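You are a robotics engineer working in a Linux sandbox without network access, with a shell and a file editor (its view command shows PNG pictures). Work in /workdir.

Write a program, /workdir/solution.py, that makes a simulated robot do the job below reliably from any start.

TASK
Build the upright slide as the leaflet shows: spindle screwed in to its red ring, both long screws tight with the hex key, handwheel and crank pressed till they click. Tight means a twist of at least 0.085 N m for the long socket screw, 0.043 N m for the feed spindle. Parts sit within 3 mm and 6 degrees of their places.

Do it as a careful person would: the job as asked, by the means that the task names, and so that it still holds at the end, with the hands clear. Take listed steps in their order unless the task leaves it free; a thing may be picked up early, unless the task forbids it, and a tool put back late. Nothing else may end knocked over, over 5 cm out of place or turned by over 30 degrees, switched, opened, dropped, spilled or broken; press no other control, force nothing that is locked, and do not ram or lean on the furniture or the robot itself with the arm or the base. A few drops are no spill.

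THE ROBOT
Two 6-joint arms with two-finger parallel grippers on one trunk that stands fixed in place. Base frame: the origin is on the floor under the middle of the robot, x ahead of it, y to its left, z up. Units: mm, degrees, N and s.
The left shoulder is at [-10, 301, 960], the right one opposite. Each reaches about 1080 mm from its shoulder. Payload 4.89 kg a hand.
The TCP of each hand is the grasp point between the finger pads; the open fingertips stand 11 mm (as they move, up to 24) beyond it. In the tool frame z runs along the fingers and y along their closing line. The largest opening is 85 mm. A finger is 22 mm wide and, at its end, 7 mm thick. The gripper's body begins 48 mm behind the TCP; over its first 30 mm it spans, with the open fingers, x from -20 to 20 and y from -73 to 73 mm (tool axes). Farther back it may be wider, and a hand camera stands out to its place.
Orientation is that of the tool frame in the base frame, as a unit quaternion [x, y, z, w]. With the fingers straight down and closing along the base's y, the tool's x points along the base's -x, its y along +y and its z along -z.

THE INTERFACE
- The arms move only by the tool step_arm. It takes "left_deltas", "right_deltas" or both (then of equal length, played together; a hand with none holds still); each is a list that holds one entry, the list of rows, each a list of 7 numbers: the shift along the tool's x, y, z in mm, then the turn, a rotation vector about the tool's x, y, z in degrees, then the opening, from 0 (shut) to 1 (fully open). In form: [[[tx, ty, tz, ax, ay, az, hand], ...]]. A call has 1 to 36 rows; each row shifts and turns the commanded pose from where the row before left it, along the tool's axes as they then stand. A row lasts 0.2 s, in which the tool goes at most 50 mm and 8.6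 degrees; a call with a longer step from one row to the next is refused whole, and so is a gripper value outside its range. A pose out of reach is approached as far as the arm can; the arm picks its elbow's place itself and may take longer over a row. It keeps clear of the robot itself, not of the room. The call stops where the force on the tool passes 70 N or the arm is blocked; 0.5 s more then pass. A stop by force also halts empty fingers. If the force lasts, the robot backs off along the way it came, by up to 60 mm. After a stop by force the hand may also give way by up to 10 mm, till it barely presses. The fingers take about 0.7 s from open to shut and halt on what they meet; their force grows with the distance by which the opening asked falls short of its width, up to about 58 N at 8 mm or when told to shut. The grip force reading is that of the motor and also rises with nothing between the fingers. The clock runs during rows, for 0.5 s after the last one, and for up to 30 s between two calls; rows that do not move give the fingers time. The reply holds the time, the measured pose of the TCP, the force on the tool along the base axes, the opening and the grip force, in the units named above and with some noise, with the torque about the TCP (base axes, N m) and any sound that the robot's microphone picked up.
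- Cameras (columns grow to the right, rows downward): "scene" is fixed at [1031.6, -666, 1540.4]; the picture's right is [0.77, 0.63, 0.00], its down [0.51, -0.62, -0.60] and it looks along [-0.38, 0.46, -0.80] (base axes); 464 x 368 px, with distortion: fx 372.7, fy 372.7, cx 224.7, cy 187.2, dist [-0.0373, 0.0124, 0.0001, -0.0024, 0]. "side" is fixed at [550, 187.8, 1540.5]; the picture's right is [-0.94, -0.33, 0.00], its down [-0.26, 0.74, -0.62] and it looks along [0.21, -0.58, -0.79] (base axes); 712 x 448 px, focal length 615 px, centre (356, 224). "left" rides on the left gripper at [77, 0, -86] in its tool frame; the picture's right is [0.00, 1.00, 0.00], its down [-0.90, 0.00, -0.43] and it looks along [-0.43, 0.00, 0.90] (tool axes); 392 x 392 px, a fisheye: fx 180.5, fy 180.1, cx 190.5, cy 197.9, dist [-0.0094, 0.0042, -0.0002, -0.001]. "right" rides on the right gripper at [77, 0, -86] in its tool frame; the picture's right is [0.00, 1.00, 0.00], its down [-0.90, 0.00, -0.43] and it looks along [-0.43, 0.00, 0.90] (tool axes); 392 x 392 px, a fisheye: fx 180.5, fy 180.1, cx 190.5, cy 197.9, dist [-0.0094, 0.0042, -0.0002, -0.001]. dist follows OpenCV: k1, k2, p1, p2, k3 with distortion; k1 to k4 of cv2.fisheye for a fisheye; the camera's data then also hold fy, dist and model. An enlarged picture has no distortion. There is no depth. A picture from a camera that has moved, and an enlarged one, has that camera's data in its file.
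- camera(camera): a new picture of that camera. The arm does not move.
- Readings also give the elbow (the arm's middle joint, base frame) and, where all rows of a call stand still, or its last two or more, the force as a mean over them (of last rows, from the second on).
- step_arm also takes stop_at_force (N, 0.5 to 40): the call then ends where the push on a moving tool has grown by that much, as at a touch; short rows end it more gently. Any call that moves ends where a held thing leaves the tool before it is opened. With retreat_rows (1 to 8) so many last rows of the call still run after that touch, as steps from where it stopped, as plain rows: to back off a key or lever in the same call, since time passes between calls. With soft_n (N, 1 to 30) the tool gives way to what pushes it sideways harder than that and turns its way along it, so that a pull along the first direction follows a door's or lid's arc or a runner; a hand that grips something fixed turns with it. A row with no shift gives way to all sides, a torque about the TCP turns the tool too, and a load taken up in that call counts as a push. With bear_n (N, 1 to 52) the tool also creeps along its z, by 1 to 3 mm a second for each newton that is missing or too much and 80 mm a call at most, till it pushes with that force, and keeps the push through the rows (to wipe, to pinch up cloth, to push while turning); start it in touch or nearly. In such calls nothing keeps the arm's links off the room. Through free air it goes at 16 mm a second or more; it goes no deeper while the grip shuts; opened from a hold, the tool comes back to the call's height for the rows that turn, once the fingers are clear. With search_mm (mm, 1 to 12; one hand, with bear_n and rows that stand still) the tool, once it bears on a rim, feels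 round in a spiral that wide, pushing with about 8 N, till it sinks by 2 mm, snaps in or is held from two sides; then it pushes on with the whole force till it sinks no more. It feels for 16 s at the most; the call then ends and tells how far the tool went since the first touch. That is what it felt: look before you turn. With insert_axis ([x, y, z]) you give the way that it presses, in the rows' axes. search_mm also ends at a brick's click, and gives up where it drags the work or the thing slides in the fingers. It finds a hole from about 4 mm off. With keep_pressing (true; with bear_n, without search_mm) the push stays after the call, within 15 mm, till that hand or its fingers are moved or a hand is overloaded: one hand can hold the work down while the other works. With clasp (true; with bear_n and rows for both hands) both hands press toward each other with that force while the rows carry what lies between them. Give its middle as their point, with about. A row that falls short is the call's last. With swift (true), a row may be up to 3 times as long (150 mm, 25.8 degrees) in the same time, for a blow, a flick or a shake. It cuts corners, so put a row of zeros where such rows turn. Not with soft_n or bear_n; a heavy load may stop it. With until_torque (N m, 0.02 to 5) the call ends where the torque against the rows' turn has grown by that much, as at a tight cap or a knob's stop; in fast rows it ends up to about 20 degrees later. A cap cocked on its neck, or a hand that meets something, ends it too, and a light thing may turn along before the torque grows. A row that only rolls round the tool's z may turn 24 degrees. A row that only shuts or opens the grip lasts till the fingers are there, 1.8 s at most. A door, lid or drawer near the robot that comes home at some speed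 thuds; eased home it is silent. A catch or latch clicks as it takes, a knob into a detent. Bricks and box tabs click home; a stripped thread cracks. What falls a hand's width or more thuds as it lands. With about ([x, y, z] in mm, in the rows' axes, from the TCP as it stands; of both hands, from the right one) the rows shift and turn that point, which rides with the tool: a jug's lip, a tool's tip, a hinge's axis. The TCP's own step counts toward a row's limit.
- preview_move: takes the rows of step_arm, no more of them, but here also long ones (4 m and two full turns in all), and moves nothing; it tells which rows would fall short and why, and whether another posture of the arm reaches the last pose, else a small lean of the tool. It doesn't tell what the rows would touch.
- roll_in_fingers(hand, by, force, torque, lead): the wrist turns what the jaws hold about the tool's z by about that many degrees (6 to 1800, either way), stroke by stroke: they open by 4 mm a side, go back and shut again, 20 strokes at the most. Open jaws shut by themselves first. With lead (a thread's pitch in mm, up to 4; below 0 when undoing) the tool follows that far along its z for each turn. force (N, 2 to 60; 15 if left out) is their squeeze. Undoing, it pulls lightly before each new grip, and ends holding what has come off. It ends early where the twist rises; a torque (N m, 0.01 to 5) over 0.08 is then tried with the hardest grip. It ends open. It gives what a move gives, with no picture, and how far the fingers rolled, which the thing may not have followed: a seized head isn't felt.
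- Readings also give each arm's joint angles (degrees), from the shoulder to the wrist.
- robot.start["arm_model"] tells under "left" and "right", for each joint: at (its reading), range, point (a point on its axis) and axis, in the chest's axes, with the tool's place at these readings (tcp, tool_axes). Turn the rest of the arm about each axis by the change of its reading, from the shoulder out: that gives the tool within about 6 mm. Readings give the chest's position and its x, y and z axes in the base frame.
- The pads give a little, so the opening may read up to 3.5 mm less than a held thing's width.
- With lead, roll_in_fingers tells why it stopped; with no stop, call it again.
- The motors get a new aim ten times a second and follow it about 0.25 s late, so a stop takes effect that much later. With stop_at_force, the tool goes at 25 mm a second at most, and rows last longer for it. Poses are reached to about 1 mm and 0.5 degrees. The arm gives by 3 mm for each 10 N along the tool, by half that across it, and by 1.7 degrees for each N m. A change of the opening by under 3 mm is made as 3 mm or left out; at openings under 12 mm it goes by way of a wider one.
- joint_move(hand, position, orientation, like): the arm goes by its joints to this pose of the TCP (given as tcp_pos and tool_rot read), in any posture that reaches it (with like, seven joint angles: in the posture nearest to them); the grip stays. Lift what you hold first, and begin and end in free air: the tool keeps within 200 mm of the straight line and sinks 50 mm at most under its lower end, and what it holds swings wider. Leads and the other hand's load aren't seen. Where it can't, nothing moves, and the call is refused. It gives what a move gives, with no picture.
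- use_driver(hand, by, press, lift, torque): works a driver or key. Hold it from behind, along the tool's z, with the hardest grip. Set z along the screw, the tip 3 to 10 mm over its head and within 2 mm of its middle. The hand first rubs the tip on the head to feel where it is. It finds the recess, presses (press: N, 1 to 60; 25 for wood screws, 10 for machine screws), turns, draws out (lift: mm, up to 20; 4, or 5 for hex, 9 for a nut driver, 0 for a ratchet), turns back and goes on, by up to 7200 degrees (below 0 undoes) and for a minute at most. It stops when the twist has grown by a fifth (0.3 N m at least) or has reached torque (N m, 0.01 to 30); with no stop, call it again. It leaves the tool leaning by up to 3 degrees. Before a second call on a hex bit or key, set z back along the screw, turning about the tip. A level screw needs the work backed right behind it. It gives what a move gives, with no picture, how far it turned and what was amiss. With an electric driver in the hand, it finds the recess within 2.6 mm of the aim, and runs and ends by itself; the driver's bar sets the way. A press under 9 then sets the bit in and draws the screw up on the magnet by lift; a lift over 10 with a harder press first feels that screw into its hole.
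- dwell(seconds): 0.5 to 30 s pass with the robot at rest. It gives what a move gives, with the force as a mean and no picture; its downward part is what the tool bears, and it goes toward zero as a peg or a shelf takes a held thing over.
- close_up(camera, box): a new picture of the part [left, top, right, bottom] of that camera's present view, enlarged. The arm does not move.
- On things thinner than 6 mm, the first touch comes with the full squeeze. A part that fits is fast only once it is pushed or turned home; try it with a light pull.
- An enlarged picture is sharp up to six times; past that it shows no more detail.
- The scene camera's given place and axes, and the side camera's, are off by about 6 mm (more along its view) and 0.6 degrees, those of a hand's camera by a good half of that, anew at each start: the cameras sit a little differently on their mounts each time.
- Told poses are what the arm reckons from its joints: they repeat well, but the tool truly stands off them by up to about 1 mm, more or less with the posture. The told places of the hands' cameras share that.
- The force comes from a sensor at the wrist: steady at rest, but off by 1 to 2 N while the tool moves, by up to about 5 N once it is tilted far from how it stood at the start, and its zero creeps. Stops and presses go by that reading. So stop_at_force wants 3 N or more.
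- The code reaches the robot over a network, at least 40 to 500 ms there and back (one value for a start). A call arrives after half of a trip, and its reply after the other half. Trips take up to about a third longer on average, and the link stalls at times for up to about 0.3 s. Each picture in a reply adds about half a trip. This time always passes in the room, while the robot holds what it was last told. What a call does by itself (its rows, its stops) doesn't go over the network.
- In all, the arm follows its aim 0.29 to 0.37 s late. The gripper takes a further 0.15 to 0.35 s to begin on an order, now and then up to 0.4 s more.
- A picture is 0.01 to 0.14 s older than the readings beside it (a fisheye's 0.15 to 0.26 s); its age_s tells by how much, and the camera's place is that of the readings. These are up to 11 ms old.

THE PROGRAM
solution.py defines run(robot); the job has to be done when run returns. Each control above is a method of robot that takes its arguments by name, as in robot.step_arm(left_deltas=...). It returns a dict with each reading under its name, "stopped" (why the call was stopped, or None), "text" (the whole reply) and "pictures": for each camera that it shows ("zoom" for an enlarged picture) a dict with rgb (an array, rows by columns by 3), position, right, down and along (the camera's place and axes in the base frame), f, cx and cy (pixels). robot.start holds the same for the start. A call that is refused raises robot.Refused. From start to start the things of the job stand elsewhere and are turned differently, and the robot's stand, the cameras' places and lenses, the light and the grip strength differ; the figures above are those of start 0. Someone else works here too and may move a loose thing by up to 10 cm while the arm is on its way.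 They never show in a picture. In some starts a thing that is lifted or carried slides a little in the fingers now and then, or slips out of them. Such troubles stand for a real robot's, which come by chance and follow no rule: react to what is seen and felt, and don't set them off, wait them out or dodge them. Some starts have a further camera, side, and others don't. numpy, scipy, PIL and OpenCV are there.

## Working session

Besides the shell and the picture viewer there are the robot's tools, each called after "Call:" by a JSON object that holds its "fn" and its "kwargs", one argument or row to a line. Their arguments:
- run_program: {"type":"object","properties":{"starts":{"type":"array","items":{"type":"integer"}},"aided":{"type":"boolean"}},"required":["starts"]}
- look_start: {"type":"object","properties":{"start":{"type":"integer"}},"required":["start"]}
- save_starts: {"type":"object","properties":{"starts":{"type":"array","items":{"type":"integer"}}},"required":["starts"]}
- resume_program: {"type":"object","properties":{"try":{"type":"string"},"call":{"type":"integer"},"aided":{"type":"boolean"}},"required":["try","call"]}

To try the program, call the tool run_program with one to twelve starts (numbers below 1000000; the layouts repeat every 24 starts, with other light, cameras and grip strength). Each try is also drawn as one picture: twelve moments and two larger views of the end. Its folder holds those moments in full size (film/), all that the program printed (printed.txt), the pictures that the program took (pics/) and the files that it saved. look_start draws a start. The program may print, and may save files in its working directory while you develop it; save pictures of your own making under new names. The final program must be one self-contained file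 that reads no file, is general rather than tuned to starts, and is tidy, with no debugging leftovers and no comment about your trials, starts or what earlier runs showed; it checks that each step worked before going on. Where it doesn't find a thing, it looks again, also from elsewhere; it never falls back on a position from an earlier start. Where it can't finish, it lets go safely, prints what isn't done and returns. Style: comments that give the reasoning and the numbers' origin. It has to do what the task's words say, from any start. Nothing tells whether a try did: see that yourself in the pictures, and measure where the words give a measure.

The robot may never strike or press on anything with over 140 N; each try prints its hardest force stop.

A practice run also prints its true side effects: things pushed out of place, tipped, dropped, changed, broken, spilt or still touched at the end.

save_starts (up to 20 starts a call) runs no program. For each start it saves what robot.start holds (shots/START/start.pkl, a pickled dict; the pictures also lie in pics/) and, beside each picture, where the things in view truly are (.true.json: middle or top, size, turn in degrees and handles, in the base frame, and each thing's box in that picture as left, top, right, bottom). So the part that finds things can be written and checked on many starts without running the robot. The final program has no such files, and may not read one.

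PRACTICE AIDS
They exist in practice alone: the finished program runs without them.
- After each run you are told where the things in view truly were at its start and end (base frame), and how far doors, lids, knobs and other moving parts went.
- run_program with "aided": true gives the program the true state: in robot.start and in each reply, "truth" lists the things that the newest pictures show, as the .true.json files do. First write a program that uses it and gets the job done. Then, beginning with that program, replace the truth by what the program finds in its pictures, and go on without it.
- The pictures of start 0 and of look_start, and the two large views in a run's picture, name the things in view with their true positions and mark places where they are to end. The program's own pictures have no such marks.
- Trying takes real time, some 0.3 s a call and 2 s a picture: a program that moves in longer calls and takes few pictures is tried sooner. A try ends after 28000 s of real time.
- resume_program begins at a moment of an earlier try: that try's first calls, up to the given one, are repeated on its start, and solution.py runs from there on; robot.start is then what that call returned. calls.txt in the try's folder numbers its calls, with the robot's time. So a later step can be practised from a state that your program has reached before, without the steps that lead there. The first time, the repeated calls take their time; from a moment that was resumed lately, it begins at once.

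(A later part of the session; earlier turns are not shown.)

```bash
cd /workdir && grep -B12 -A8 "match10 " runs/025_start27/log.txt | cut -c1-200; echo; grep -B11 -A7 "match16 " runs/025_start34/log.txt | cut -c1-200; grep "match7 \|match8 " runs/029_start58/log.txt runs/029_start32/log.txt| cut -c1-220
```

```text
[  98.0| 49] look tilt 0 dist 160 f 837 cpu 0.1
[  98.0| 49]   match6 inspect column q0.42 [-0.36  2.21] [ 677.14 -139.95  745.34] truth guide column [ 5.93 -0.36 -1.31] tilt 0
[  98.0| 49] ##   setback: the column is not where it was
[ 100.4| 51] look tilt 0 dist 159 f 837 cpu 0.1
[ 100.4| 51]   match7 inspect column q0.65 [-0.05  4.21] [ 676.59 -139.87  745.38] truth guide column [ 4.75 -0.18 -1.24] tilt 0
[ 107.1| 54]   settle [  0.22   0.33 -15.08] 0.30 [ 0.32  0.23 -0.18] 0.30
[ 110.3| 55]     step_arm {'stop_at_force': 6} [684.1, -140.2, 849.1] F [0.5, 0.1, 0.6] T [-0.02, 0.06, 0.0] w 28.1 
[ 114.2| 57] pick ('column', '[ 684.22 -139.77  849.22] z[-0.07 -0.   -1.  ] yaw 30', 28, 'w', 14.0, 'hold', '[  0.14   0.   104.01] z[-0.   -0.01 -1.  ] yaw -60') cpu 0.0
[ 118.8| 60] look tilt 0 dist 250 f 415 cpu 0.3
[ 118.8| 60]   match8 track_foot foot q1.00 [ 0.08  0.02 -0.01] [ 829.78 -308.23  741.33] truth slide foot [ 0.22 -0.77 -1.33] tilt 0
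[ 121.4| 62] look tilt 0 dist 230 f 827 cpu 0.1
[ 121.4| 62]   match9 aim face q0.89 [0.65 0.1 ] [ 831.2  -284.14  763.33] 
[ 125.0| 65]   match10 measure_hold column q0.56 [ 0.11  0.59 -0.24 -0.91 -0.03] [ 832.95 -283.7   776.32] truth guide column [ 3.31 -0.31 -1.32] tilt 4
[ 125.0| 65]   match11 measure_hold column q0.83 [ 0.42  0.52 -4.43 -1.12 -1.23] [ 839.71 -284.46  777.79] truth guide column [ 0.19  0.06 -2.64] tilt 4
[ 125.0| 65] measure_hold (True, '[ -7.93  -0.13 102.54] z[ 0.07  0.   -1.  ] yaw -60') cpu 0.4
[ 127.7| 67]   match12 measure_hold column q0.82 [0.04 0.03 0.36 0.1  0.01] [ 830.16 -283.81  775.25] truth guide column [ 0.5  -0.24 -3.25] tilt 1
[ 127.7| 67]   match13 measure_hold column q0.84 [-0.35  0.12 -3.46 -2.6   2.49] [ 838.67 -283.37  772.73] truth guide column [-4.68 -0.44 -0.64] tilt 1
[ 127.7| 67] measure_hold (True, '[ -7.27  -0.16 102.59] z[ 0.07  0.   -1.  ] yaw -60') cpu 0.4
[ 136.6| 71]   settle [ 1.04 -0.27 -8.92] 0.40 [0.13 0.66 0.18] 0.35 [-0.37 -0.24 -0.32] 0.35 [0.13 0.46 0.28] 0.35 [-0.27 -0.04 -0.02] 0.35
[ 139.7| 72]     step_arm {'stop_at_force': 8, 'soft_n': 3} [831.6, -283.6, 857.8] F [0.6, -0.5, 1.1] T [0.01, -0.04, -0.01] w 13.7 stopped in row 12 (right hand): the force on the tool changed by as 
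[ 139.7| 72] lower_onto ('miss', array([ 0.87, -0.16,  1.62])) cpu 0.8

[ 116.7| 71] lower_onto ('miss', array([ 0.65,  0.22, -0.5 ])) cpu 1.1
[ 119.5| 73] attempt ('=======', 'fit', [('column', -24.0)], True) cpu 2.2
[ 121.7| 75] look tilt 0 dist 160 f 776 cpu 0.2
[ 121.7| 75]   match13 inspect column q0.84 [-2.94  3.09] [538.78 482.61 744.59] truth guide column [ 3.53  2.83 -0.45] tilt 0
[ 127.2| 78]   settle [ -0.22  -0.15 -15.18] 0.24 [-0.12  0.15  0.12] 0.24
[ 130.0| 79]     step_arm {'stop_at_force': 6} [544.0, 487.3, 848.4] F [-0.6, 0.5, 0.5] T [-0.06, -0.12, 0.02] w 27.9 
[ 133.4| 81] pick ('column', '[544.38 487.95 848.42] z[-0.05 -0.05 -1.  ] yaw -0', 28, 'w', 13.7, 'hold', '[ -0.48  -0.   103.88] z[ 0.    0.02 -1.  ] yaw -135') cpu 0.0
[ 139.1| 85] look tilt 0 dist 250 f 410 cpu 0.4
[ 139.1| 85]   match14 track_foot foot q1.00 [-0.   -0.05 -0.29] [717.75 414.25 740.54] truth slide foot [ 1.25 -0.25 -0.54] tilt 0
[ 141.2| 87] look tilt 0 dist 180 f 824 cpu 0.1
[ 141.2| 87]   match15 aim face q0.88 [ 0.51 -0.08] [731.1  393.88 762.54] 
[ 145.0| 91]   match16 measure_hold column q0.60 [-0.23 -0.73 -0.27 -0.52 -0.03] [732.4  392.63 775.04] truth guide column [ 2.8   0.18 -0.04] tilt 4
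[ 145.0| 91]   match17 measure_hold column q0.76 [-0.52 -0.77 -3.69  0.11 -1.11] [737.11 393.26 776.31] truth guide column [ 1.06 -0.06 -1.2 ] tilt 4
[ 145.0| 91] measure_hold (True, '[ -6.16   0.05 102.59] z[ 0.06  0.01 -1.  ] yaw -135') cpu 0.3
[ 147.0| 93]   match18 measure_hold column q0.87 [-0.62 -0.45 -0.17 -0.09  0.  ] [731.65 394.33 774.43] truth guide column [ 0.57  0.33 -1.42] tilt 1
[ 147.0| 93]   match19 measure_hold column q0.87 [-0.65 -0.5  -0.12 -0.27  0.23] [731.72 394.35 774.19] truth guide column [ 0.45  0.34 -1.18] tilt 1
[ 147.0| 93] measure_hold (True, '[ -6.52   0.57 102.58] z[ 0.07 -0.   -1.  ] yaw -135') cpu 0.4
[ 150.9| 95]   settle [-0.62 -0.53 -8.88] 0.90 [ 0.58 -0.71  0.43] 0.15 [-0.22 -0.11 -0.67] 0.15
[ 153.8| 96]     step_arm {'stop_at_force': 8, 'soft_n': 3} [732.1, 393.5, 856.4] F [-0.2, 1.7, 0.8] T [-0.1, -0.07, 0.03] w 13.7 stopped in row 12 (left hand): the force on the tool changed by as muc
runs/029_start58/log.txt:[ 103.6| 60]   match7 measure_hold column q0.82 [ 0.02  0.08 -0.47  1.75  0.13] [705.18 435.17 774.43] truth guide column [ 1.25 -0.05 -3.43] tilt 0
runs/029_start58/log.txt:[ 103.6| 60]   match8 measure_hold column q0.83 [ 0.05  0.16 -0.07  0.5   1.91] [705.74 435.38 772.65] truth guide column [ 0.35 -0.38 -1.65] tilt 0
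runs/029_start32/log.txt:[ 242.6| 90]   match7 measure_hold column q0.55 [-0.51  0.26 -0.27  0.13  0.01] [ 808.82 -336.16  775.52] 
runs/029_start32/log.txt:[ 242.6| 90]   match8 measure_hold column q0.84 [-0.47  0.55 -0.36  0.82 13.12] [ 808.27 -335.97  762.42] truth guide column [ 0.19  0.33 -2.41] tilt 0
```

```bash
cd /workdir; ls; wc -l p*.py; cat build.sh; cat hooks.py
```

```text
__pycache__
a1.py
a10.py
a11.py
a12.py
a2.py
a3.py
a4.py
a5.py
a6.py
a7.py
a8.py
a9.py
an1.py
an2.py
base.py
build.sh
d1.py
d18.py
d2.py
d21.py
data.pkl
dbg1.py
dbg2.py
dv.py
e1.py
e2.py
e3.py
e4.py
e5.py
e6.py
ed.py
fake.py
holdset.py
hooks.py
lay.py
mk.sh
mock.py
mockall.sh
p1_shapes.py
p2_vision.py
p3_bench.py
p4_hand.py
p5_grasp.py
p6_job.py
pics
plan_test.py
r025.py
runs
sheet.py
shots
solution.py
start0
t1.py
t_h2.py
t_h3.py
t_seat.py
t_sunk.py
tmp
tools.py
v.py
x1.py
x2.py
x3.py
   306 p1_shapes.py
   260 p2_vision.py
   167 p3_bench.py
   448 p4_hand.py
    97 p5_grasp.py
   746 p6_job.py
    38 plan_test.py
  2062 total
#!/bin/bash
cd /workdir; cat p1_shapes.py p2_vision.py p3_bench.py p4_hand.py p5_grasp.py p6_job.py "$@" > solution.py; python3 -m py_compile solution.py


# ---- development hooks (never part of the final program)
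import pickle as _pk, time as _time, traceback as _tb, sys as _sys
_LOG = open('log.txt', 'w'); _N = [0]; _R = {}; _KEEP = []
np.set_printoptions(precision=2, suppress=True, linewidth=220)
def _log(*a):
    print(f"[{_R.get('t', 0):6.1f}|{_R.get('n', 0):3d}]", *a, file=_LOG); _LOG.flush()
_print = print
def print(*a, **k):
    _print(*a, **k)
    if 'file' not in k: _log('##', *a)
class _Robot:
    def __init__(s, r): s._r = r; s.start = r.start; s.Refused = r.Refused
    def __getattr__(s, name):
        def f(**k):
            r = getattr(s._r, name)(**k); _R['n'] = _R.get('n', 0) + 1; _R['t'] = r.get('time', _R.get('t', 0))
            if r.get('truth'): _R['truth'] = r['truth']
            h = _R.get('hand')
            if h and name not in ('close_up', 'camera') and (set(k) - {h + '_deltas'} or r['stopped'] or 'heard' in r['text']):
                _log('   ', name, {a: b for a, b in k.items() if 'deltas' not in a and a != 'hand'}, r[h + '_tcp_pos'], 'F', r[h + '_ft_force'], 'T', r[h + '_torque'], 'w', r[h + '_gripper_width'], (r['stopped'] or '')[:70],
                     *[l for l in r['text'].split('\n') if not l.startswith(('left', 'right', 'time', 'chest', 'stopped'))])
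            return r
        return f
def _truth(p):
    T = [t for t in _R.get('truth', []) if 'centre' in t]
    if not T: return ''
    t = min(T, key=lambda t: length(np.array(t['centre']) - p))
    return f"truth {t['name']} {np.array(t['centre']) - p} tilt {t.get('tilt')}" if length(np.array(t['centre']) - p) < 15 else ''
_match = match
def match(picture, thing, plays):
    m = _match(picture, thing, plays); who = _sys._getframe(1).f_code.co_name
    if who == '<genexpr>' or who == 'match_lying':
        f = _sys._getframe(1)
        while f.f_code.co_name in ('<genexpr>', 'match_lying'): f = f.f_back
        who = f.f_code.co_name
    if who in ('recognise', 'sight'): return m
    _N[0] += 1; name = thing.name or 'face'
    _log(f"  match{_N[0]} {who} {name} q{m.quality:.2f}", m.amounts, m.pose[:3, 3], _truth(Thing(thing.shape, m.pose).middle) if thing.name else '')
    try:
        was = thing.pose; thing.pose = m.pose; o = Outline(picture, thing, [Play(X, 1)], np.zeros(1)); thing.pose = was
        im = (255 * (np.asarray(picture.lens['rgb']) / 255.) ** 0.7).astype(np.uint8)
        if len(o.points):
            px, n, _ = o.at(np.zeros(1))
            for p, st in zip(px, picture.edge_strength(px, n, 1)): cv2.circle(im, tuple(int(v) for v in np.round(p)), 0, (255, 255, 0) if st > 0.25 else (255, 0, 255), -1)
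        cv2.putText(im, f"{_N[0]} {who} {name} {m.quality:.2f}", (3, 14), 0, 0.5, (255, 255, 255))
        cv2.imwrite(f'm{_N[0]:03d}.jpg', im[..., ::-1], [1, 92])
        sh = lambda s: next((k for k, v in SHAPES.items() if v is s), None) or vars(s)
        _pk.dump(dict(who=who, lens=picture.lens, pose=picture.pose, tool=picture.tool, name=thing.name, shape=vars(thing.shape), start=was, found=m.pose, plays=[tuple(p) for p in plays],
                      blockers=[(vars(b.shape), b.pose) for b in picture.blockers if b is not thing]), open(f'm{_N[0]:03d}.pkl', 'wb'))
    except Exception: _log(_tb.format_exc())
    return m
def _wrap(cls, name, show=lambda s, a, r: r):
    old = getattr(cls, name)
    def new(s, *a, **k):
        if cls is Job and s.hand: _R['hand'] = s.hand.name
        t = _time.process_time()
        try: r = old(s, *a, **k)
        except Setback as e: _log(name, 'RAISED', e); raise
        _log(name, show(s, a, r), f'cpu {_time.process_time() - t:.1f}'); return r
    setattr(cls, name, new)
def _p(T): return None if T is None else f"{T[:3, 3]} z{T[:3, 2]} yaw {heading(-T[:3, 0]):.0f}"
_wrap(Job, 'pick', lambda s, a, r: (a[0].name, _p(a[1].pose), a[1].opening, 'w', s.hand.width, 'hold', _p(s.hand.hold)))
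_wrap(Job, 'survey', lambda s, a, r: [(p.name, p.middle.round().tolist()) for p in s.bench.parts if not p.hole and p not in s.built])
_wrap(Job, 'lower_onto', lambda s, a, r: ('miss', s.hand.held.position - a[0][:3, 3]))
_wrap(Hand, 'touch'); _wrap(Job, 'relocate', lambda s, a, r: (a[0].name, a[0].middle)); _wrap(Job, 'stand', lambda s, a, r: (a[0].name, a[0].middle))
_wrap(Job, 'attempt', lambda s, a, r: ('=======', getattr(a[0], 'func', a[0]).__name__, [x[:2] for x in getattr(a[0], 'args', ())[:1]], r))
_wrap(Job, 'read_label', lambda s, a, r: heading(a[0].pose[:3, 0]))
_wrap(Hand, 'calibrate', lambda s, a, r: ((inverse(NOMINAL_MOUNT) @ s.mount)[:3, 3], rotation_between(NOMINAL_MOUNT, s.mount), r[0, 2] - 104))
_wrap(Hand, 'measure_hold', lambda s, a, r: (r, _p(s.hold)))
_wrap(Hand, 'look', lambda s, a, r: f"tilt {np.degrees(np.arccos((r.eye - a[0])[2] / length(r.eye - a[0]))):.0f} dist {length(r.eye - a[0]):.0f} f {r.lens['f']:.0f}")
_settle, _follow = Hand.settle, Hand.follow
def _s(s, goal, point=(0, 0, 0), **k):
    out = []
    def note(): out.append(f"{carry(goal, point) - carry(s.pose, point)} {length(rotation_between(s.pose, goal)):.2f}")
    def f(*a, **kw): r = _follow(s, *a, **kw); note(); return r
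    note(); s.follow = f
    try: _settle(s, goal, point, **k)
    finally: del s.follow; _log('  settle', *out)
Hand.settle = _s
_run = run
def run(robot):
    try: _run(_Robot(robot))
    except Exception: _log(_tb.format_exc()); raise
```

```bash
cd /workdir; cat p1_shapes.py
```

```text
"""Builds the upright slide of the leaflet with one arm and its hand camera.

The program finds the bench by its bolted racks, calibrates the hand camera on the columns
that stand there and surveys the loose parts.  Each part is then measured from straight above,
picked up, measured again in the fingers, and lowered onto its freshly measured seat until it
is felt to rest at the right height.

Units are mm, degrees and N.  Poses are 4x4 matrices, in the base frame unless said otherwise.
"""
import contextlib
import copy
import functools
import itertools
from collections import namedtuple

import cv2
import numpy as np
from scipy import ndimage
from scipy.optimize import least_squares
from scipy.spatial.transform import Rotation


class Setback(Exception):
    """A step did not work out; it may be tried again."""


class Dropped(Setback):
    """A part has left the fingers."""

    def __init__(self, part):
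        super().__init__(f"the {part.name} left the fingers")
        self.part = part


# ------------------------------------------------------------------------------------ poses

X, Y, Z = np.eye(3)


def shift(vector):
    pose = np.eye(4)
    pose[:3, 3] = vector
    return pose


def turn(axis, degrees, pivot=(0, 0, 0)):
    pose = np.eye(4)
    pose[:3, :3] = cv2.Rodrigues(np.radians(degrees) * np.asarray(axis, float))[0]
    pose[:3, 3] = pivot - pose[:3, :3] @ pivot
    return pose


def upright(position, yaw=0.0):
    return shift(position) @ turn(Z, yaw)


def tool_pose(position, yaw, lean=0.0):
    """Fingers down and closing across `yaw`; a lean tips them toward that direction."""
    return upright(position, yaw) @ turn(Y, 180 - lean)


def moved_to(pose, position):
    return shift(position - pose[:3, 3]) @ pose


def carry(pose, points):
    return np.asarray(points, float) @ pose[:3, :3].T + pose[:3, 3]


def inverse(pose):
    return np.linalg.inv(pose)


def length(vectors):
    return np.linalg.norm(vectors, axis=-1)


def heading(vector):
    return np.degrees(np.arctan2(vector[1], vector[0]))


def wrapped(degrees):
    return (degrees + 180) % 360 - 180


def rotation_between(start, end):
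    """The rotation vector from one pose to another, in the first one's axes."""
    return Rotation.from_matrix(start[:3, :3].T @ end[:3, :3]).as_rotvec(degrees=True)


# ----------------------------------------------------------------------------------- shapes

class Shape:
    """Boxes and turned bodies, for distances, and their edges, for matching with pictures."""

    def __init__(self):
        self.middles, self.halves, self.is_round = [], [], []
        self.low, self.high = np.full(3, np.inf), np.full(3, -np.inf)
        self.circles, self.lines, self.barrels = [], [], []
        self.fillets = []

    def solid(self, xs, ys, zs, is_round=False):
        low, high = np.sort(np.array([xs, ys, zs], float)).T
        self.low, self.high = np.minimum(self.low, low), np.maximum(self.high, high)
        self.middles.append((low + high) / 2)
        self.halves.append((high - low) / 2)
        self.is_round.append(is_round)
        return self

    def box(self, xs, ys, zs, chamfer=0.0):
        """A block with its edges; the chamfer runs round its top."""
        def outline(inset, z):
            return [np.array([xs[i] + inset * (1 - 2 * i), ys[j] + inset * (1 - 2 * j), z])
                    for i, j in ((0, 0), (1, 0), (1, 1), (0, 1))]
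        loops = [outline(0, zs[0]), outline(0, zs[1] - chamfer)]
        self.lines += zip(*loops)
        for loop in loops + [outline(chamfer, zs[1])] * (chamfer > 0):
            self.lines += zip(loop, loop[1:] + loop[:1])
        return self.solid(xs, ys, zs)

    def rounded(self, xs, ys, zs, radius):
        """A block with rounded edges, which show only where they are part of its outline."""
        sides = np.array([xs, ys, zs], float)
        for along in range(3):
            for signs in itertools.product((-1, 1), repeat=2):
                outward = np.insert(signs, along, 0)
                middle = sides.mean(1) + outward * (np.ptp(sides, axis=1) / 2 - radius)
                half = np.eye(3)[along] * (np.ptp(sides[along]) / 2 - radius)
                self.fillets.append((middle - half, middle + half, radius, outward))
        return self.solid(*sides + np.array([0.3, -0.3]) * radius)

    def turned(self, *profile):
        """A body of revolution about z from its (radius, height) profile, bottom to top."""
        self.circles += [(np.array([0.0, 0.0, z]), radius, 0) for radius, z in profile]
        for (r0, z0), (r1, z1) in zip(profile, profile[1:]):
            radius = min(r0, r1)
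            if z1 > z0:
                self.solid((-radius, radius), (-radius, radius), (z0, z1), is_round=True)
                self.barrels += [(radius, z0, z1)] * (r0 == r1)
        return self

    def holes(self, xs, z, bore, mouth=None):
        """Holes along the x axis; where the mouth is chamfered, the bore begins that much deeper."""
        circles = [(bore, 0)] if mouth is None else [(bore, mouth - bore), (mouth, 0)]
        self.circles += [(np.array([x, 0.0, z]), *circle) for x in xs for circle in circles]
        return self

    @property
    def is_rod(self):
        return np.argmax(self.high - self.low) == 2

    def distance(self, points):
        """The signed distance of points, given in the shape's frame, from its surface."""
        halves, is_round = np.array(self.halves), np.array(self.is_round)
        offset = abs(points[..., None, :] - np.array(self.middles))
        beyond = offset - halves
        radial = np.hypot(offset[..., 0], offset[..., 1]) - halves[:, 0]
        beyond[..., 0] = np.where(is_round, radial, beyond[..., 0])
        beyond[..., 1] = np.where(is_round, -np.inf, beyond[..., 1])
        return (length(np.maximum(beyond, 0)) + np.minimum(beyond.max(-1), 0)).min(-1)

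    def surface(self, spacing):
        """Points spread over the outside of every solid."""
        points = []
        for middle, half, is_round in zip(self.middles, self.halves, self.is_round):
            axes = [np.linspace(-1, 1, int(np.ceil(2 * h / spacing)) + 1) for h in half]
            grid = np.stack(np.meshgrid(*axes), -1).reshape(-1, 3)
            grid = grid[abs(grid).max(1) == 1]
            if is_round:
                grid[:, :2] /= np.maximum(1, length(grid[:, :2]))[:, None]
            points.append(middle + grid * half)
        return np.vstack(points)

    def edges(self, eye, spacing):
        """Points on all edges and on the outlines seen from `eye`, with their tangents."""
        lines, points, tangents = list(self.lines), [], []
        for radius, z0, z1 in self.barrels:
            if length(eye[:2]) > radius:
                for side in (-1, 1):
                    angle = np.arctan2(eye[1], eye[0]) + side * np.arccos(radius / length(eye[:2]))
                    base = radius * np.array([np.cos(angle), np.sin(angle), 0])
                    lines.append((base + z0 * Z, base + z1 * Z))
        for start, end, radius, outward in self.fillets:
            normal = np.cross(end - start, eye - start)
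            normal *= np.sign(normal @ outward) / length(normal)
            if (normal * outward >= 0).all():
                lines.append((start + radius * normal, end + radius * normal))
        for start, end in lines:
            count = max(1, int(length(end - start) / spacing))
            points.append(start + np.outer((np.arange(count) + 0.5) / count, end - start))
            tangents.append(np.tile((end - start) / length(end - start), (count, 1)))
        for middle, radius, depth in self.circles:
            middle = middle + depth * (eye - middle) * [1, 1, 0] / max(eye[2] - middle[2], 20)  # as it is seen
            # Small circles get more than their share of points: they mark where parts mate.
            count = 4 * max(8, int(np.pi * radius / spacing / 2))
            angles = np.arange(count) * 2 * np.pi / count
            outward = np.outer(np.cos(angles), X) + np.outer(np.sin(angles), Y)
            points.append(middle + radius * outward)
            tangents.append(np.cross(Z, outward))
        return np.vstack(points), np.vstack(tangents)


class Thing:
    """A shape at a pose, and the hole that it stands in, if any."""

    def __init__(self, shape, pose, name="", hole=None):
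        self.shape, self.pose, self.name, self.hole = shape, pose, name, hole

    @property
    def position(self):
        return self.pose[:3, 3]

    @property
    def middle(self):
        return carry(self.pose, (self.shape.low + self.shape.high) / 2)

    def corners(self):
        return carry(self.pose, list(itertools.product(*zip(self.shape.low, self.shape.high))))

    def distance(self, points, within=np.inf):
        """Signed distances; those of `within` and more are not worked out."""
        local = carry(inverse(self.pose), points)
        near = ((local > self.shape.low - within) & (local < self.shape.high + within)).all(-1)
        result = np.full(near.shape, float(within))
        if near.any():
            result[near] = self.shape.distance(local[near])
        return result


def suppose(thing, question, **changes):
    """The answer to a question if the thing had another pose or shape."""
    was = {name: getattr(thing, name) for name in changes}
    vars(thing).update(changes)
    try:
        return question()
    finally:
        vars(thing).update(was)


def in_sight(points, eye, things):
    """Which points are not hidden from the eye by any of the things."""
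    rays = eye - points
    # Fine steps near the point catch its own part; later ones are finer than a finger is thick.
    steps = np.concatenate([[0.7, 1.5, 2.5, 4], np.arange(6, length(rays).min() - 30, 4)])
    samples = points[:, None] + (rays / length(rays)[:, None])[:, None] * steps[:, None]
    seen = np.ones(len(points), bool)
    low, high = samples.min((0, 1)), samples.max((0, 1))
    for thing in things:
        corners = thing.corners()
        if (corners.max(0) > low).all() and (corners.min(0) < high).all():
            seen[seen] = (thing.distance(samples[seen], within=1) > -0.1).all(1)
    return seen


def face(*rims, bore=()):
    """Circles about the origin: the rims at the end of a rod and the mouth of a hole."""
    outer = max(*rims, *bore, 0)
    shape = Shape().solid((-outer, outer), (-outer, outer), (-0.1, 0), is_round=True)
    for circles in [*zip(rims), *[bore] * bool(bore)]:
        shape.holes([0], 0, *circles)
    return shape


# The parts, as measured in enlarged pictures.  Each stands on its origin as it does in the
# finished slide, with x along the line of the columns and the label and the slots toward -y.
COLUMN_OFFSET = 24.0
CRANK_OFFSET = 19.0
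BOTH_COLUMNS = (-COLUMN_OFFSET, COLUMN_OFFSET)
SHAPES = {
    "foot": Shape().box((-58, 58), (-38, 38), (0, 22), 0.9).holes(BOTH_COLUMNS, 22, 7.1, 8.15),
    "column": Shape().turned((6.5, 0), (7, 0.5), (7, 99.5), (6.5, 100)).holes([0], 100, 3.2, 4.1),
    "buffer ring": Shape().turned((12, 0), (12, 7.8)).holes([0], 8, 7.2, 8.4),
    "table": Shape().box((-38, 38), (-21, 13), (0, 35.8)).holes(BOTH_COLUMNS, 36, 7.15)
                    .turned((9, 36), (9, 41.5), (8.5, 42)).holes([0], 42, 4.35, 5.7),
    "spindle": Shape().turned((4.2, 0), (5, 0.8), (5, 37.5), (9, 37.5), (9, 43.3), (5, 43.5),
                              (5, 75.3), (4, 75.5), (4, 84.1), (3.05, 85)),
    "thrust ring": Shape().turned((10, 0), (10, 6.6), (9.6, 7)).holes([0], 7, 5.1, 6.25),
    "head plate": Shape().box((-38, 38), (-16, 16), (0, 16), 0.8).holes([0], 16, 5.1, 5.9)
                         .holes(BOTH_COLUMNS, 16, 3.3, 4),
    "screw": Shape().turned((2.4, 0), (3, 0.6), (3, 118), (5, 118), (5, 123.5), (4.5, 124))
                    .holes([0], 124, 2.8),
    "key": Shape().turned((2.7, 0), (2.7, 70), (7.7, 70), (7.7, 91))
                  .rounded((-34, 34), (-8, 8), (90, 106), 4),
    "collar": Shape().turned((13, 0), (13, 11.8)).holes([0], 12, 5.1, 5.7),
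    "handwheel": Shape().turned((12, 0), (27, 6), (27, 15), (26, 16)).holes([0], 16, 4.05, 4.55)
                        .holes([CRANK_OFFSET], 16, 3.15),
    "crank": Shape().turned((2.4, 0), (3, 0.6), (3, 8), (6.4, 8), (6.4, 34.2), (4.7, 36)),
}
# Faces to aim by.
FOOT_HOLE, PLATE_HOLE, CRANK_HOLE = face(bore=(7.1, 8.15)), face(bore=(3.3, 4)), face(3.15)
COLUMN_TOP, NUT_MOUTH = face(6.5, 7, bore=(3.2, 4.1)), face(8.5, 9, bore=(4.35, 5.7))
SCREW_HEAD, COLLAR_TOP = face(2.8, 4.5, 5), face(13, bore=(5.1, 5.7))
SPINDLE_TOP = face(3.05, 4).holes([0], -9.6, 5)
ROUND_PARTS = ("column", "buffer ring", "spindle", "thrust ring", "screw", "collar", "handwheel", "crank")
# The ways in which a part that need not stay upright can lie, as a tilt and a roll about its own
# axis.  All but the first come only of a fall.
LYING = {"table": [(0, 0), (90, 90), (90, -90)], "head plate": [(0, 0), (90, 90)], "key": [(90, 90)],
         "column": [(90, 0)], "spindle": [(90, 0)], "screw": [(89, 0)], "crank": [(90, 0)]}


def rests(kind):
    """The poses in which a part can lie on z = 0, about the origin."""
    shape = SHAPES[kind]
    poses = [turn(Y, tilt) @ turn(Z, roll) for tilt, roll in LYING.get(kind, [(0, 0)])]
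    return [shift([*-Thing(shape, pose).middle[:2], -carry(pose, shape.surface(2))[:, 2].min()]) @ pose
            for pose in poses]
```

```bash
cd /workdir; cat p2_vision.py
```

```text
# ----------------------------------------------------------------------------------- vision

def camera_pose(data):
    pose = np.eye(4)
    pose[:3] = np.array([data["right"], data["down"], data["along"], data["position"]], float).T
    return pose


def project(lens, pose, points):
    """Pixels of points, for a camera with these lens data at this pose."""
    local = carry(inverse(pose), points)
    off_axis = length(local[..., :2]) + 1e-9
    if lens.get("model") == "fisheye":
        radius = np.arctan2(off_axis, local[..., 2])
    else:
        radius = np.minimum(off_axis / np.maximum(local[..., 2], 1e-6), 20)
    k1, k2 = lens.get("dist", (0, 0))[:2]
    scale = radius * (1 + k1 * radius ** 2 + k2 * radius ** 4) / off_axis
    focal = np.array([lens["f"], lens.get("fy", lens["f"])])
    return local[..., :2] * scale[..., None] * focal + [lens["cx"], lens["cy"]]


def sample(image, pixels):
    """The image at an array of pixels; zero outside it."""
    flat = pixels.reshape(-1, 2).astype(np.float32)
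    rows = np.resize(flat, (-(-len(flat) // 1024), 1024, 2))  # OpenCV limits a map's sides
    values = cv2.remap(image, rows, None, cv2.INTER_LINEAR)
    return values.reshape(-1, *image.shape[2:])[:len(flat)].reshape(pixels.shape[:-1] + image.shape[2:])


def smooth(image, sigma):
    return cv2.GaussianBlur(image, (0, 0), sigma)


def edge_map(tone, blur):
    """Edge direction as a doubled angle, about 1 long on any clear edge, light or dark.

    Doubling makes an edge count the same whichever side is brighter, as shiny parts need.
    """
    soft = smooth(tone, blur)
    dx, dy = (cv2.Sobel(soft, cv2.CV_32F, *order, scale=1 / 8) for order in ((1, 0), (0, 1)))
    energy = (dx * dx + dy * dy).sum(-1)
    grain = 3 * np.median(energy) + (0.012 / blur) ** 2
    doubled = np.dstack([(dx * dx - dy * dy).sum(-1), 2 * (dx * dy).sum(-1)])
    return doubled / (0.5 * energy + smooth(energy, 1.5 * blur) + grain)[..., None]


class Picture:
    """A picture with its camera's pose and the things that may block the view."""

    def __init__(self, data, pose=None, tool=None, blockers=()):
        self.lens, self.tool, self.blockers = data, tool, list(blockers)
        self.pose = camera_pose(data) if pose is None else pose
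        # On a log scale, black parts show their edges as well as bright ones do.
        self.tone = np.log(np.asarray(data["rgb"], np.float32) + 8)
        self.edge_maps = {}

    @property
    def eye(self):
        return self.pose[:3, 3]

    def project(self, points):
        return project(self.lens, self.pose, points)

    def behind(self, things):
        """The same picture with more things that may block the view."""
        picture = copy.copy(self)
        picture.blockers = self.blockers + list(things)
        return picture

    def ray(self, pixels):
        """The directions of pixels of an enlarged picture."""
        across = (pixels - [self.lens["cx"], self.lens["cy"]]) / self.lens["f"]
        return across @ self.pose[:3, :2].T + self.pose[:3, 2]

    def holds(self, pixels, margin=3):
        return ((pixels > margin) & (pixels < np.array(self.tone.shape[1::-1]) - 1 - margin)).all(-1)

    def colours(self):
        """Log ratios green/red and green/blue and log brightness, all relative to the green mat.

        Set against the mat, they depend neither on the light nor on the camera's colour cast.
        """
        colours = smooth(self.tone, 0.8) @ np.float32([[-1, 0, 0], [1, 1, 1], [0, -1, 0]])
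        mat = (colours[..., 0] > 0.27) & (colours[..., 1] > 0.04)
        return colours - (np.median(colours[mat], 0) if mat.any() else np.float32([0.4, 0.2, 4.3]))

    def unblocked(self):
        """1 where an enlarged picture shows the room and 0 where it shows the hand and its load."""
        size = np.array(self.tone.shape[1::-1])
        pixels = (np.stack(np.meshgrid(range(50), range(50)), -1) + 0.5) * size / 50
        points = self.eye + self.ray(pixels)[..., None, :] * np.arange(40, 240, 6)[:, None]
        hidden = np.zeros((50, 50), bool)
        for thing in self.blockers:
            hidden |= (thing.distance(points, within=4) < 3).any(-1)
        return cv2.resize(np.float32(~hidden), size)

    def likeness(self, colour, points):
        """How nearly each point shows this colour, from 0 to 1; 0 where it can't be seen."""
        mean, spread = np.float32(colour)
        image = np.exp(-(((self.colours - mean) / spread) ** 2).sum(-1) / 2)
        return sample(np.minimum(1.5 * image, 1) * self.unblocked, self.project(points))

    def edge_strength(self, pixels, normals, blur):
        """How well the picture shows an edge with this normal at each pixel, up to about 1."""
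        if blur not in self.edge_maps:
            self.edge_maps[blur] = edge_map(self.tone, blur)
        nx, ny = normals[..., 0], normals[..., 1]
        doubled = sample(self.edge_maps[blur], pixels)
        return doubled[..., 0] * (nx * nx - ny * ny) + doubled[..., 1] * 2 * nx * ny


# One way in which a thing may be off: a shift along the axis or, with a pivot, a turn about it.
Play = namedtuple("Play", "axis span pivot", defaults=[None])
Match = namedtuple("Match", "pose quality amounts")


def displaced(pose, plays, amounts):
    for play, amount in zip(plays, amounts):
        step = shift(play.axis * amount) if play.pivot is None else turn(play.axis, amount, play.pivot)
        pose = step @ pose
    return pose


def flat_play(middle, reach, yaw=0.0):
    """The plays of a thing that rests on a level face; turns come first, so the pivot holds."""
    return [Play(Z, yaw, np.array(middle))] * (yaw > 0) + [Play(X, reach), Play(Y, reach)]


class Outline:
    """The edges of a thing that a picture should show, and how they move with its plays."""

    def __init__(self, picture, itself, plays, amounts):
        self.picture, self.start, self.plays = picture, itself.pose, plays
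        shape, here = itself.shape, displaced(itself.pose, plays, amounts)
        spacing = length(shape.high - shape.low) / 90
        points, tangents = shape.edges(carry(inverse(here), picture.eye), spacing)
        world = carry(here, points)
        rays = world - picture.eye
        end_on = length(np.cross(tangents @ here[:3, :3].T, rays)) < 0.2 * length(rays)
        keep = picture.holds(picture.project(world)) & ~end_on
        if keep.any():
            others = [thing for thing in picture.blockers if thing is not itself]
            keep[keep] = in_sight(world[keep], picture.eye, [Thing(shape, here), *others])
        keep = np.flatnonzero(keep)
        if shape.is_rod and len(keep) >= 20:
            # Its far end shows few edges but fixes its lean, so the ends and the rest count alike.
            band = np.digitize(points[keep, 2], [2, shape.high[2] - 3])
            keep = np.concatenate([np.resize(keep[band == i], np.bincount(band).max())
                                   for i in range(3) if (band == i).sum() >= 6])
        self.points, self.tangents = points[keep], tangents[keep]

    def at(self, amounts):
        """Pixels, their normals, and the pixels' motion per unit of each play."""
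        def pixels(points, change=0):
            return self.picture.project(carry(displaced(self.start, self.plays, amounts + change), points))
        base = pixels(self.points)
        along = pixels(self.points + 0.1 * self.tangents) - base
        normals = along[:, ::-1] * [1, -1] / (length(along)[:, None] + 1e-9)
        motion = [(pixels(self.points, 0.1 * unit) - base) / 0.1 for unit in np.eye(len(amounts))]
        return base, normals, np.stack(motion, -1)


def match(picture, thing, plays):
    """Moves a thing within its plays until its edges lie on the picture's.

    A grid search on blurred edges proposes places, least squares refines each, and the one with
    the greatest share of its edges in the picture wins: that share is the quality.
    """
    spans, nothing = np.array([play.span for play in plays], float), np.zeros(len(plays))
    outline = Outline(picture, thing, plays, nothing)
    if len(outline.points) < 20:
        return Match(thing.pose, 0.0, nothing)
    pixels, normals, motion = outline.at(nothing)
    reach = spans * np.sqrt((motion ** 2).sum(1).mean(0))
    for blur in (1.5, 2.2, 3.3, 5, 7.5):
        counts = 2 * np.round(reach / (1.3 * blur)).astype(int) + 1
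        if counts.prod() < 12000:
            break
    axes = [np.linspace(-span, span, n) if n > 1 else [0.0] for span, n in zip(spans, counts)]
    grid = np.stack(np.meshgrid(*axes, indexing="ij"), -1)
    few = np.random.default_rng(0).permutation(len(pixels))[:160]
    trial = pixels[few] + np.tensordot(grid, motion[few], ([-1], [-1]))
    score = picture.edge_strength(trial, normals[few], blur).mean(-1)
    peaks = score == ndimage.maximum_filter(score, 3)
    results = []
    for amounts in grid[peaks][np.argsort(-score[peaks])[:4]]:
        outline = Outline(picture, thing, plays, amounts)
        if len(outline.points) >= 20:
            results.append(refine(outline, amounts, spans, blur))
    return max(results, key=lambda result: result.quality, default=Match(thing.pose, 0.0, nothing))


def refine(outline, amounts, spans, first_blur):
    """Pulls each edge point toward the nearest strong edge across it, at ever finer blur."""
    picture = outline.picture
    for blur in [blur for blur in (7.5, 5, 3.3, 2.2, 1.5, 1, 1) if blur <= first_blur]:
        offsets = np.linspace(-2.5, 2.5, 21) * blur
        for _ in range(2):
            pixels, normals, motion = outline.at(amounts)
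            across = pixels[:, None] + normals[:, None] * offsets[:, None]
            strength = picture.edge_strength(across, normals[:, None], blur)
            best = (strength * np.exp(-(offsets / blur) ** 2 / 18)).argmax(1)
            miss, height = offsets[best], np.clip(strength.max(1), 0, 1)
            slope, change = np.einsum("ni,nik->nk", normals, motion), np.zeros(len(amounts))
            for _ in range(4):
                weight = height ** 2 / (1 + ((miss - slope @ change) / (0.7 * blur)) ** 2)
                # Errors of the model are shared by its points, so they count as 20 measurements.
                weight *= 20 / len(weight) / blur ** 2
                prior = np.diag((2 / spans) ** 2)
                change = np.linalg.solve(slope.T * weight @ slope + prior,
                                         slope.T * weight @ miss - prior @ amounts)
            amounts = amounts + change
    pixels, normals, _ = outline.at(amounts)
    near = pixels[:, None] + normals[:, None] * np.array([-0.8, 0, 0.8])[:, None]
    quality = np.clip(picture.edge_strength(near, normals[:, None], 1).max(1) / 0.5, 0, 1).mean()
    return Match(displaced(outline.start, outline.plays, amounts), float(quality), amounts)


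def edge_fit(picture, thing):
    """The mean strength of the picture's edges along a thing's, as it stands."""
    outline = Outline(picture, thing, [Play(X, 1)], np.zeros(1))
    if len(outline.points) == 0:
        return 0.0
    pixels, normals, _ = outline.at(np.zeros(1))
    return picture.edge_strength(pixels, normals, 1.5).mean()


def footprints(evidence, grid, shape, rest, yaws, count):
    """The poses at which a shape's footprint is best filled with evidence and set off from its
    surroundings, each with a score of up to 1.

    `evidence` runs from -1 to 1 over a regular `grid` of points, whose columns follow the base's
    x and whose rows its y.  `rest` sets the shape down on z = 0, about the origin.
    """
    cell = grid[0, 1, 0] - grid[0, 0, 0]
    thing = Thing(shape, rest)
    half = int(length(thing.corners()[:, :2]).max() / cell) + 4
    steps = np.arange(-half, half + 1) * cell
    heights = np.linspace(0, thing.corners()[:, 2].max(), 7)
    gap = thing.distance(np.stack(np.meshgrid(steps, steps, heights), -1), 4 * cell).min(-1)
    inside, around = gap < 0, (gap > cell / 2) & (gap < 3.5 * cell)
    template = np.float32(inside / inside.sum() - around / around.sum()) / 2
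    scores = []
    for yaw in yaws:
        turned = cv2.warpAffine(template, cv2.getRotationMatrix2D((half, half), -yaw, 1), template.shape)
        scores.append(cv2.filter2D(np.float32(evidence), -1, turned, borderType=cv2.BORDER_CONSTANT))
    best, which = np.max(scores, 0), np.argmax(scores, 0)
    peaks = np.argwhere(best == ndimage.maximum_filter(best, half))
    peaks = sorted(map(tuple, peaks), key=lambda peak: -best[peak])[:count]
    return [(best[peak], upright(grid[peak], yaws[which[peak]]) @ rest) for peak in peaks]


def level_grid(middle, reach, cell):
    steps = np.arange(-reach, reach, cell)
    return np.stack(np.meshgrid(steps, steps, [0.0]), -1)[:, :, 0] + middle
```

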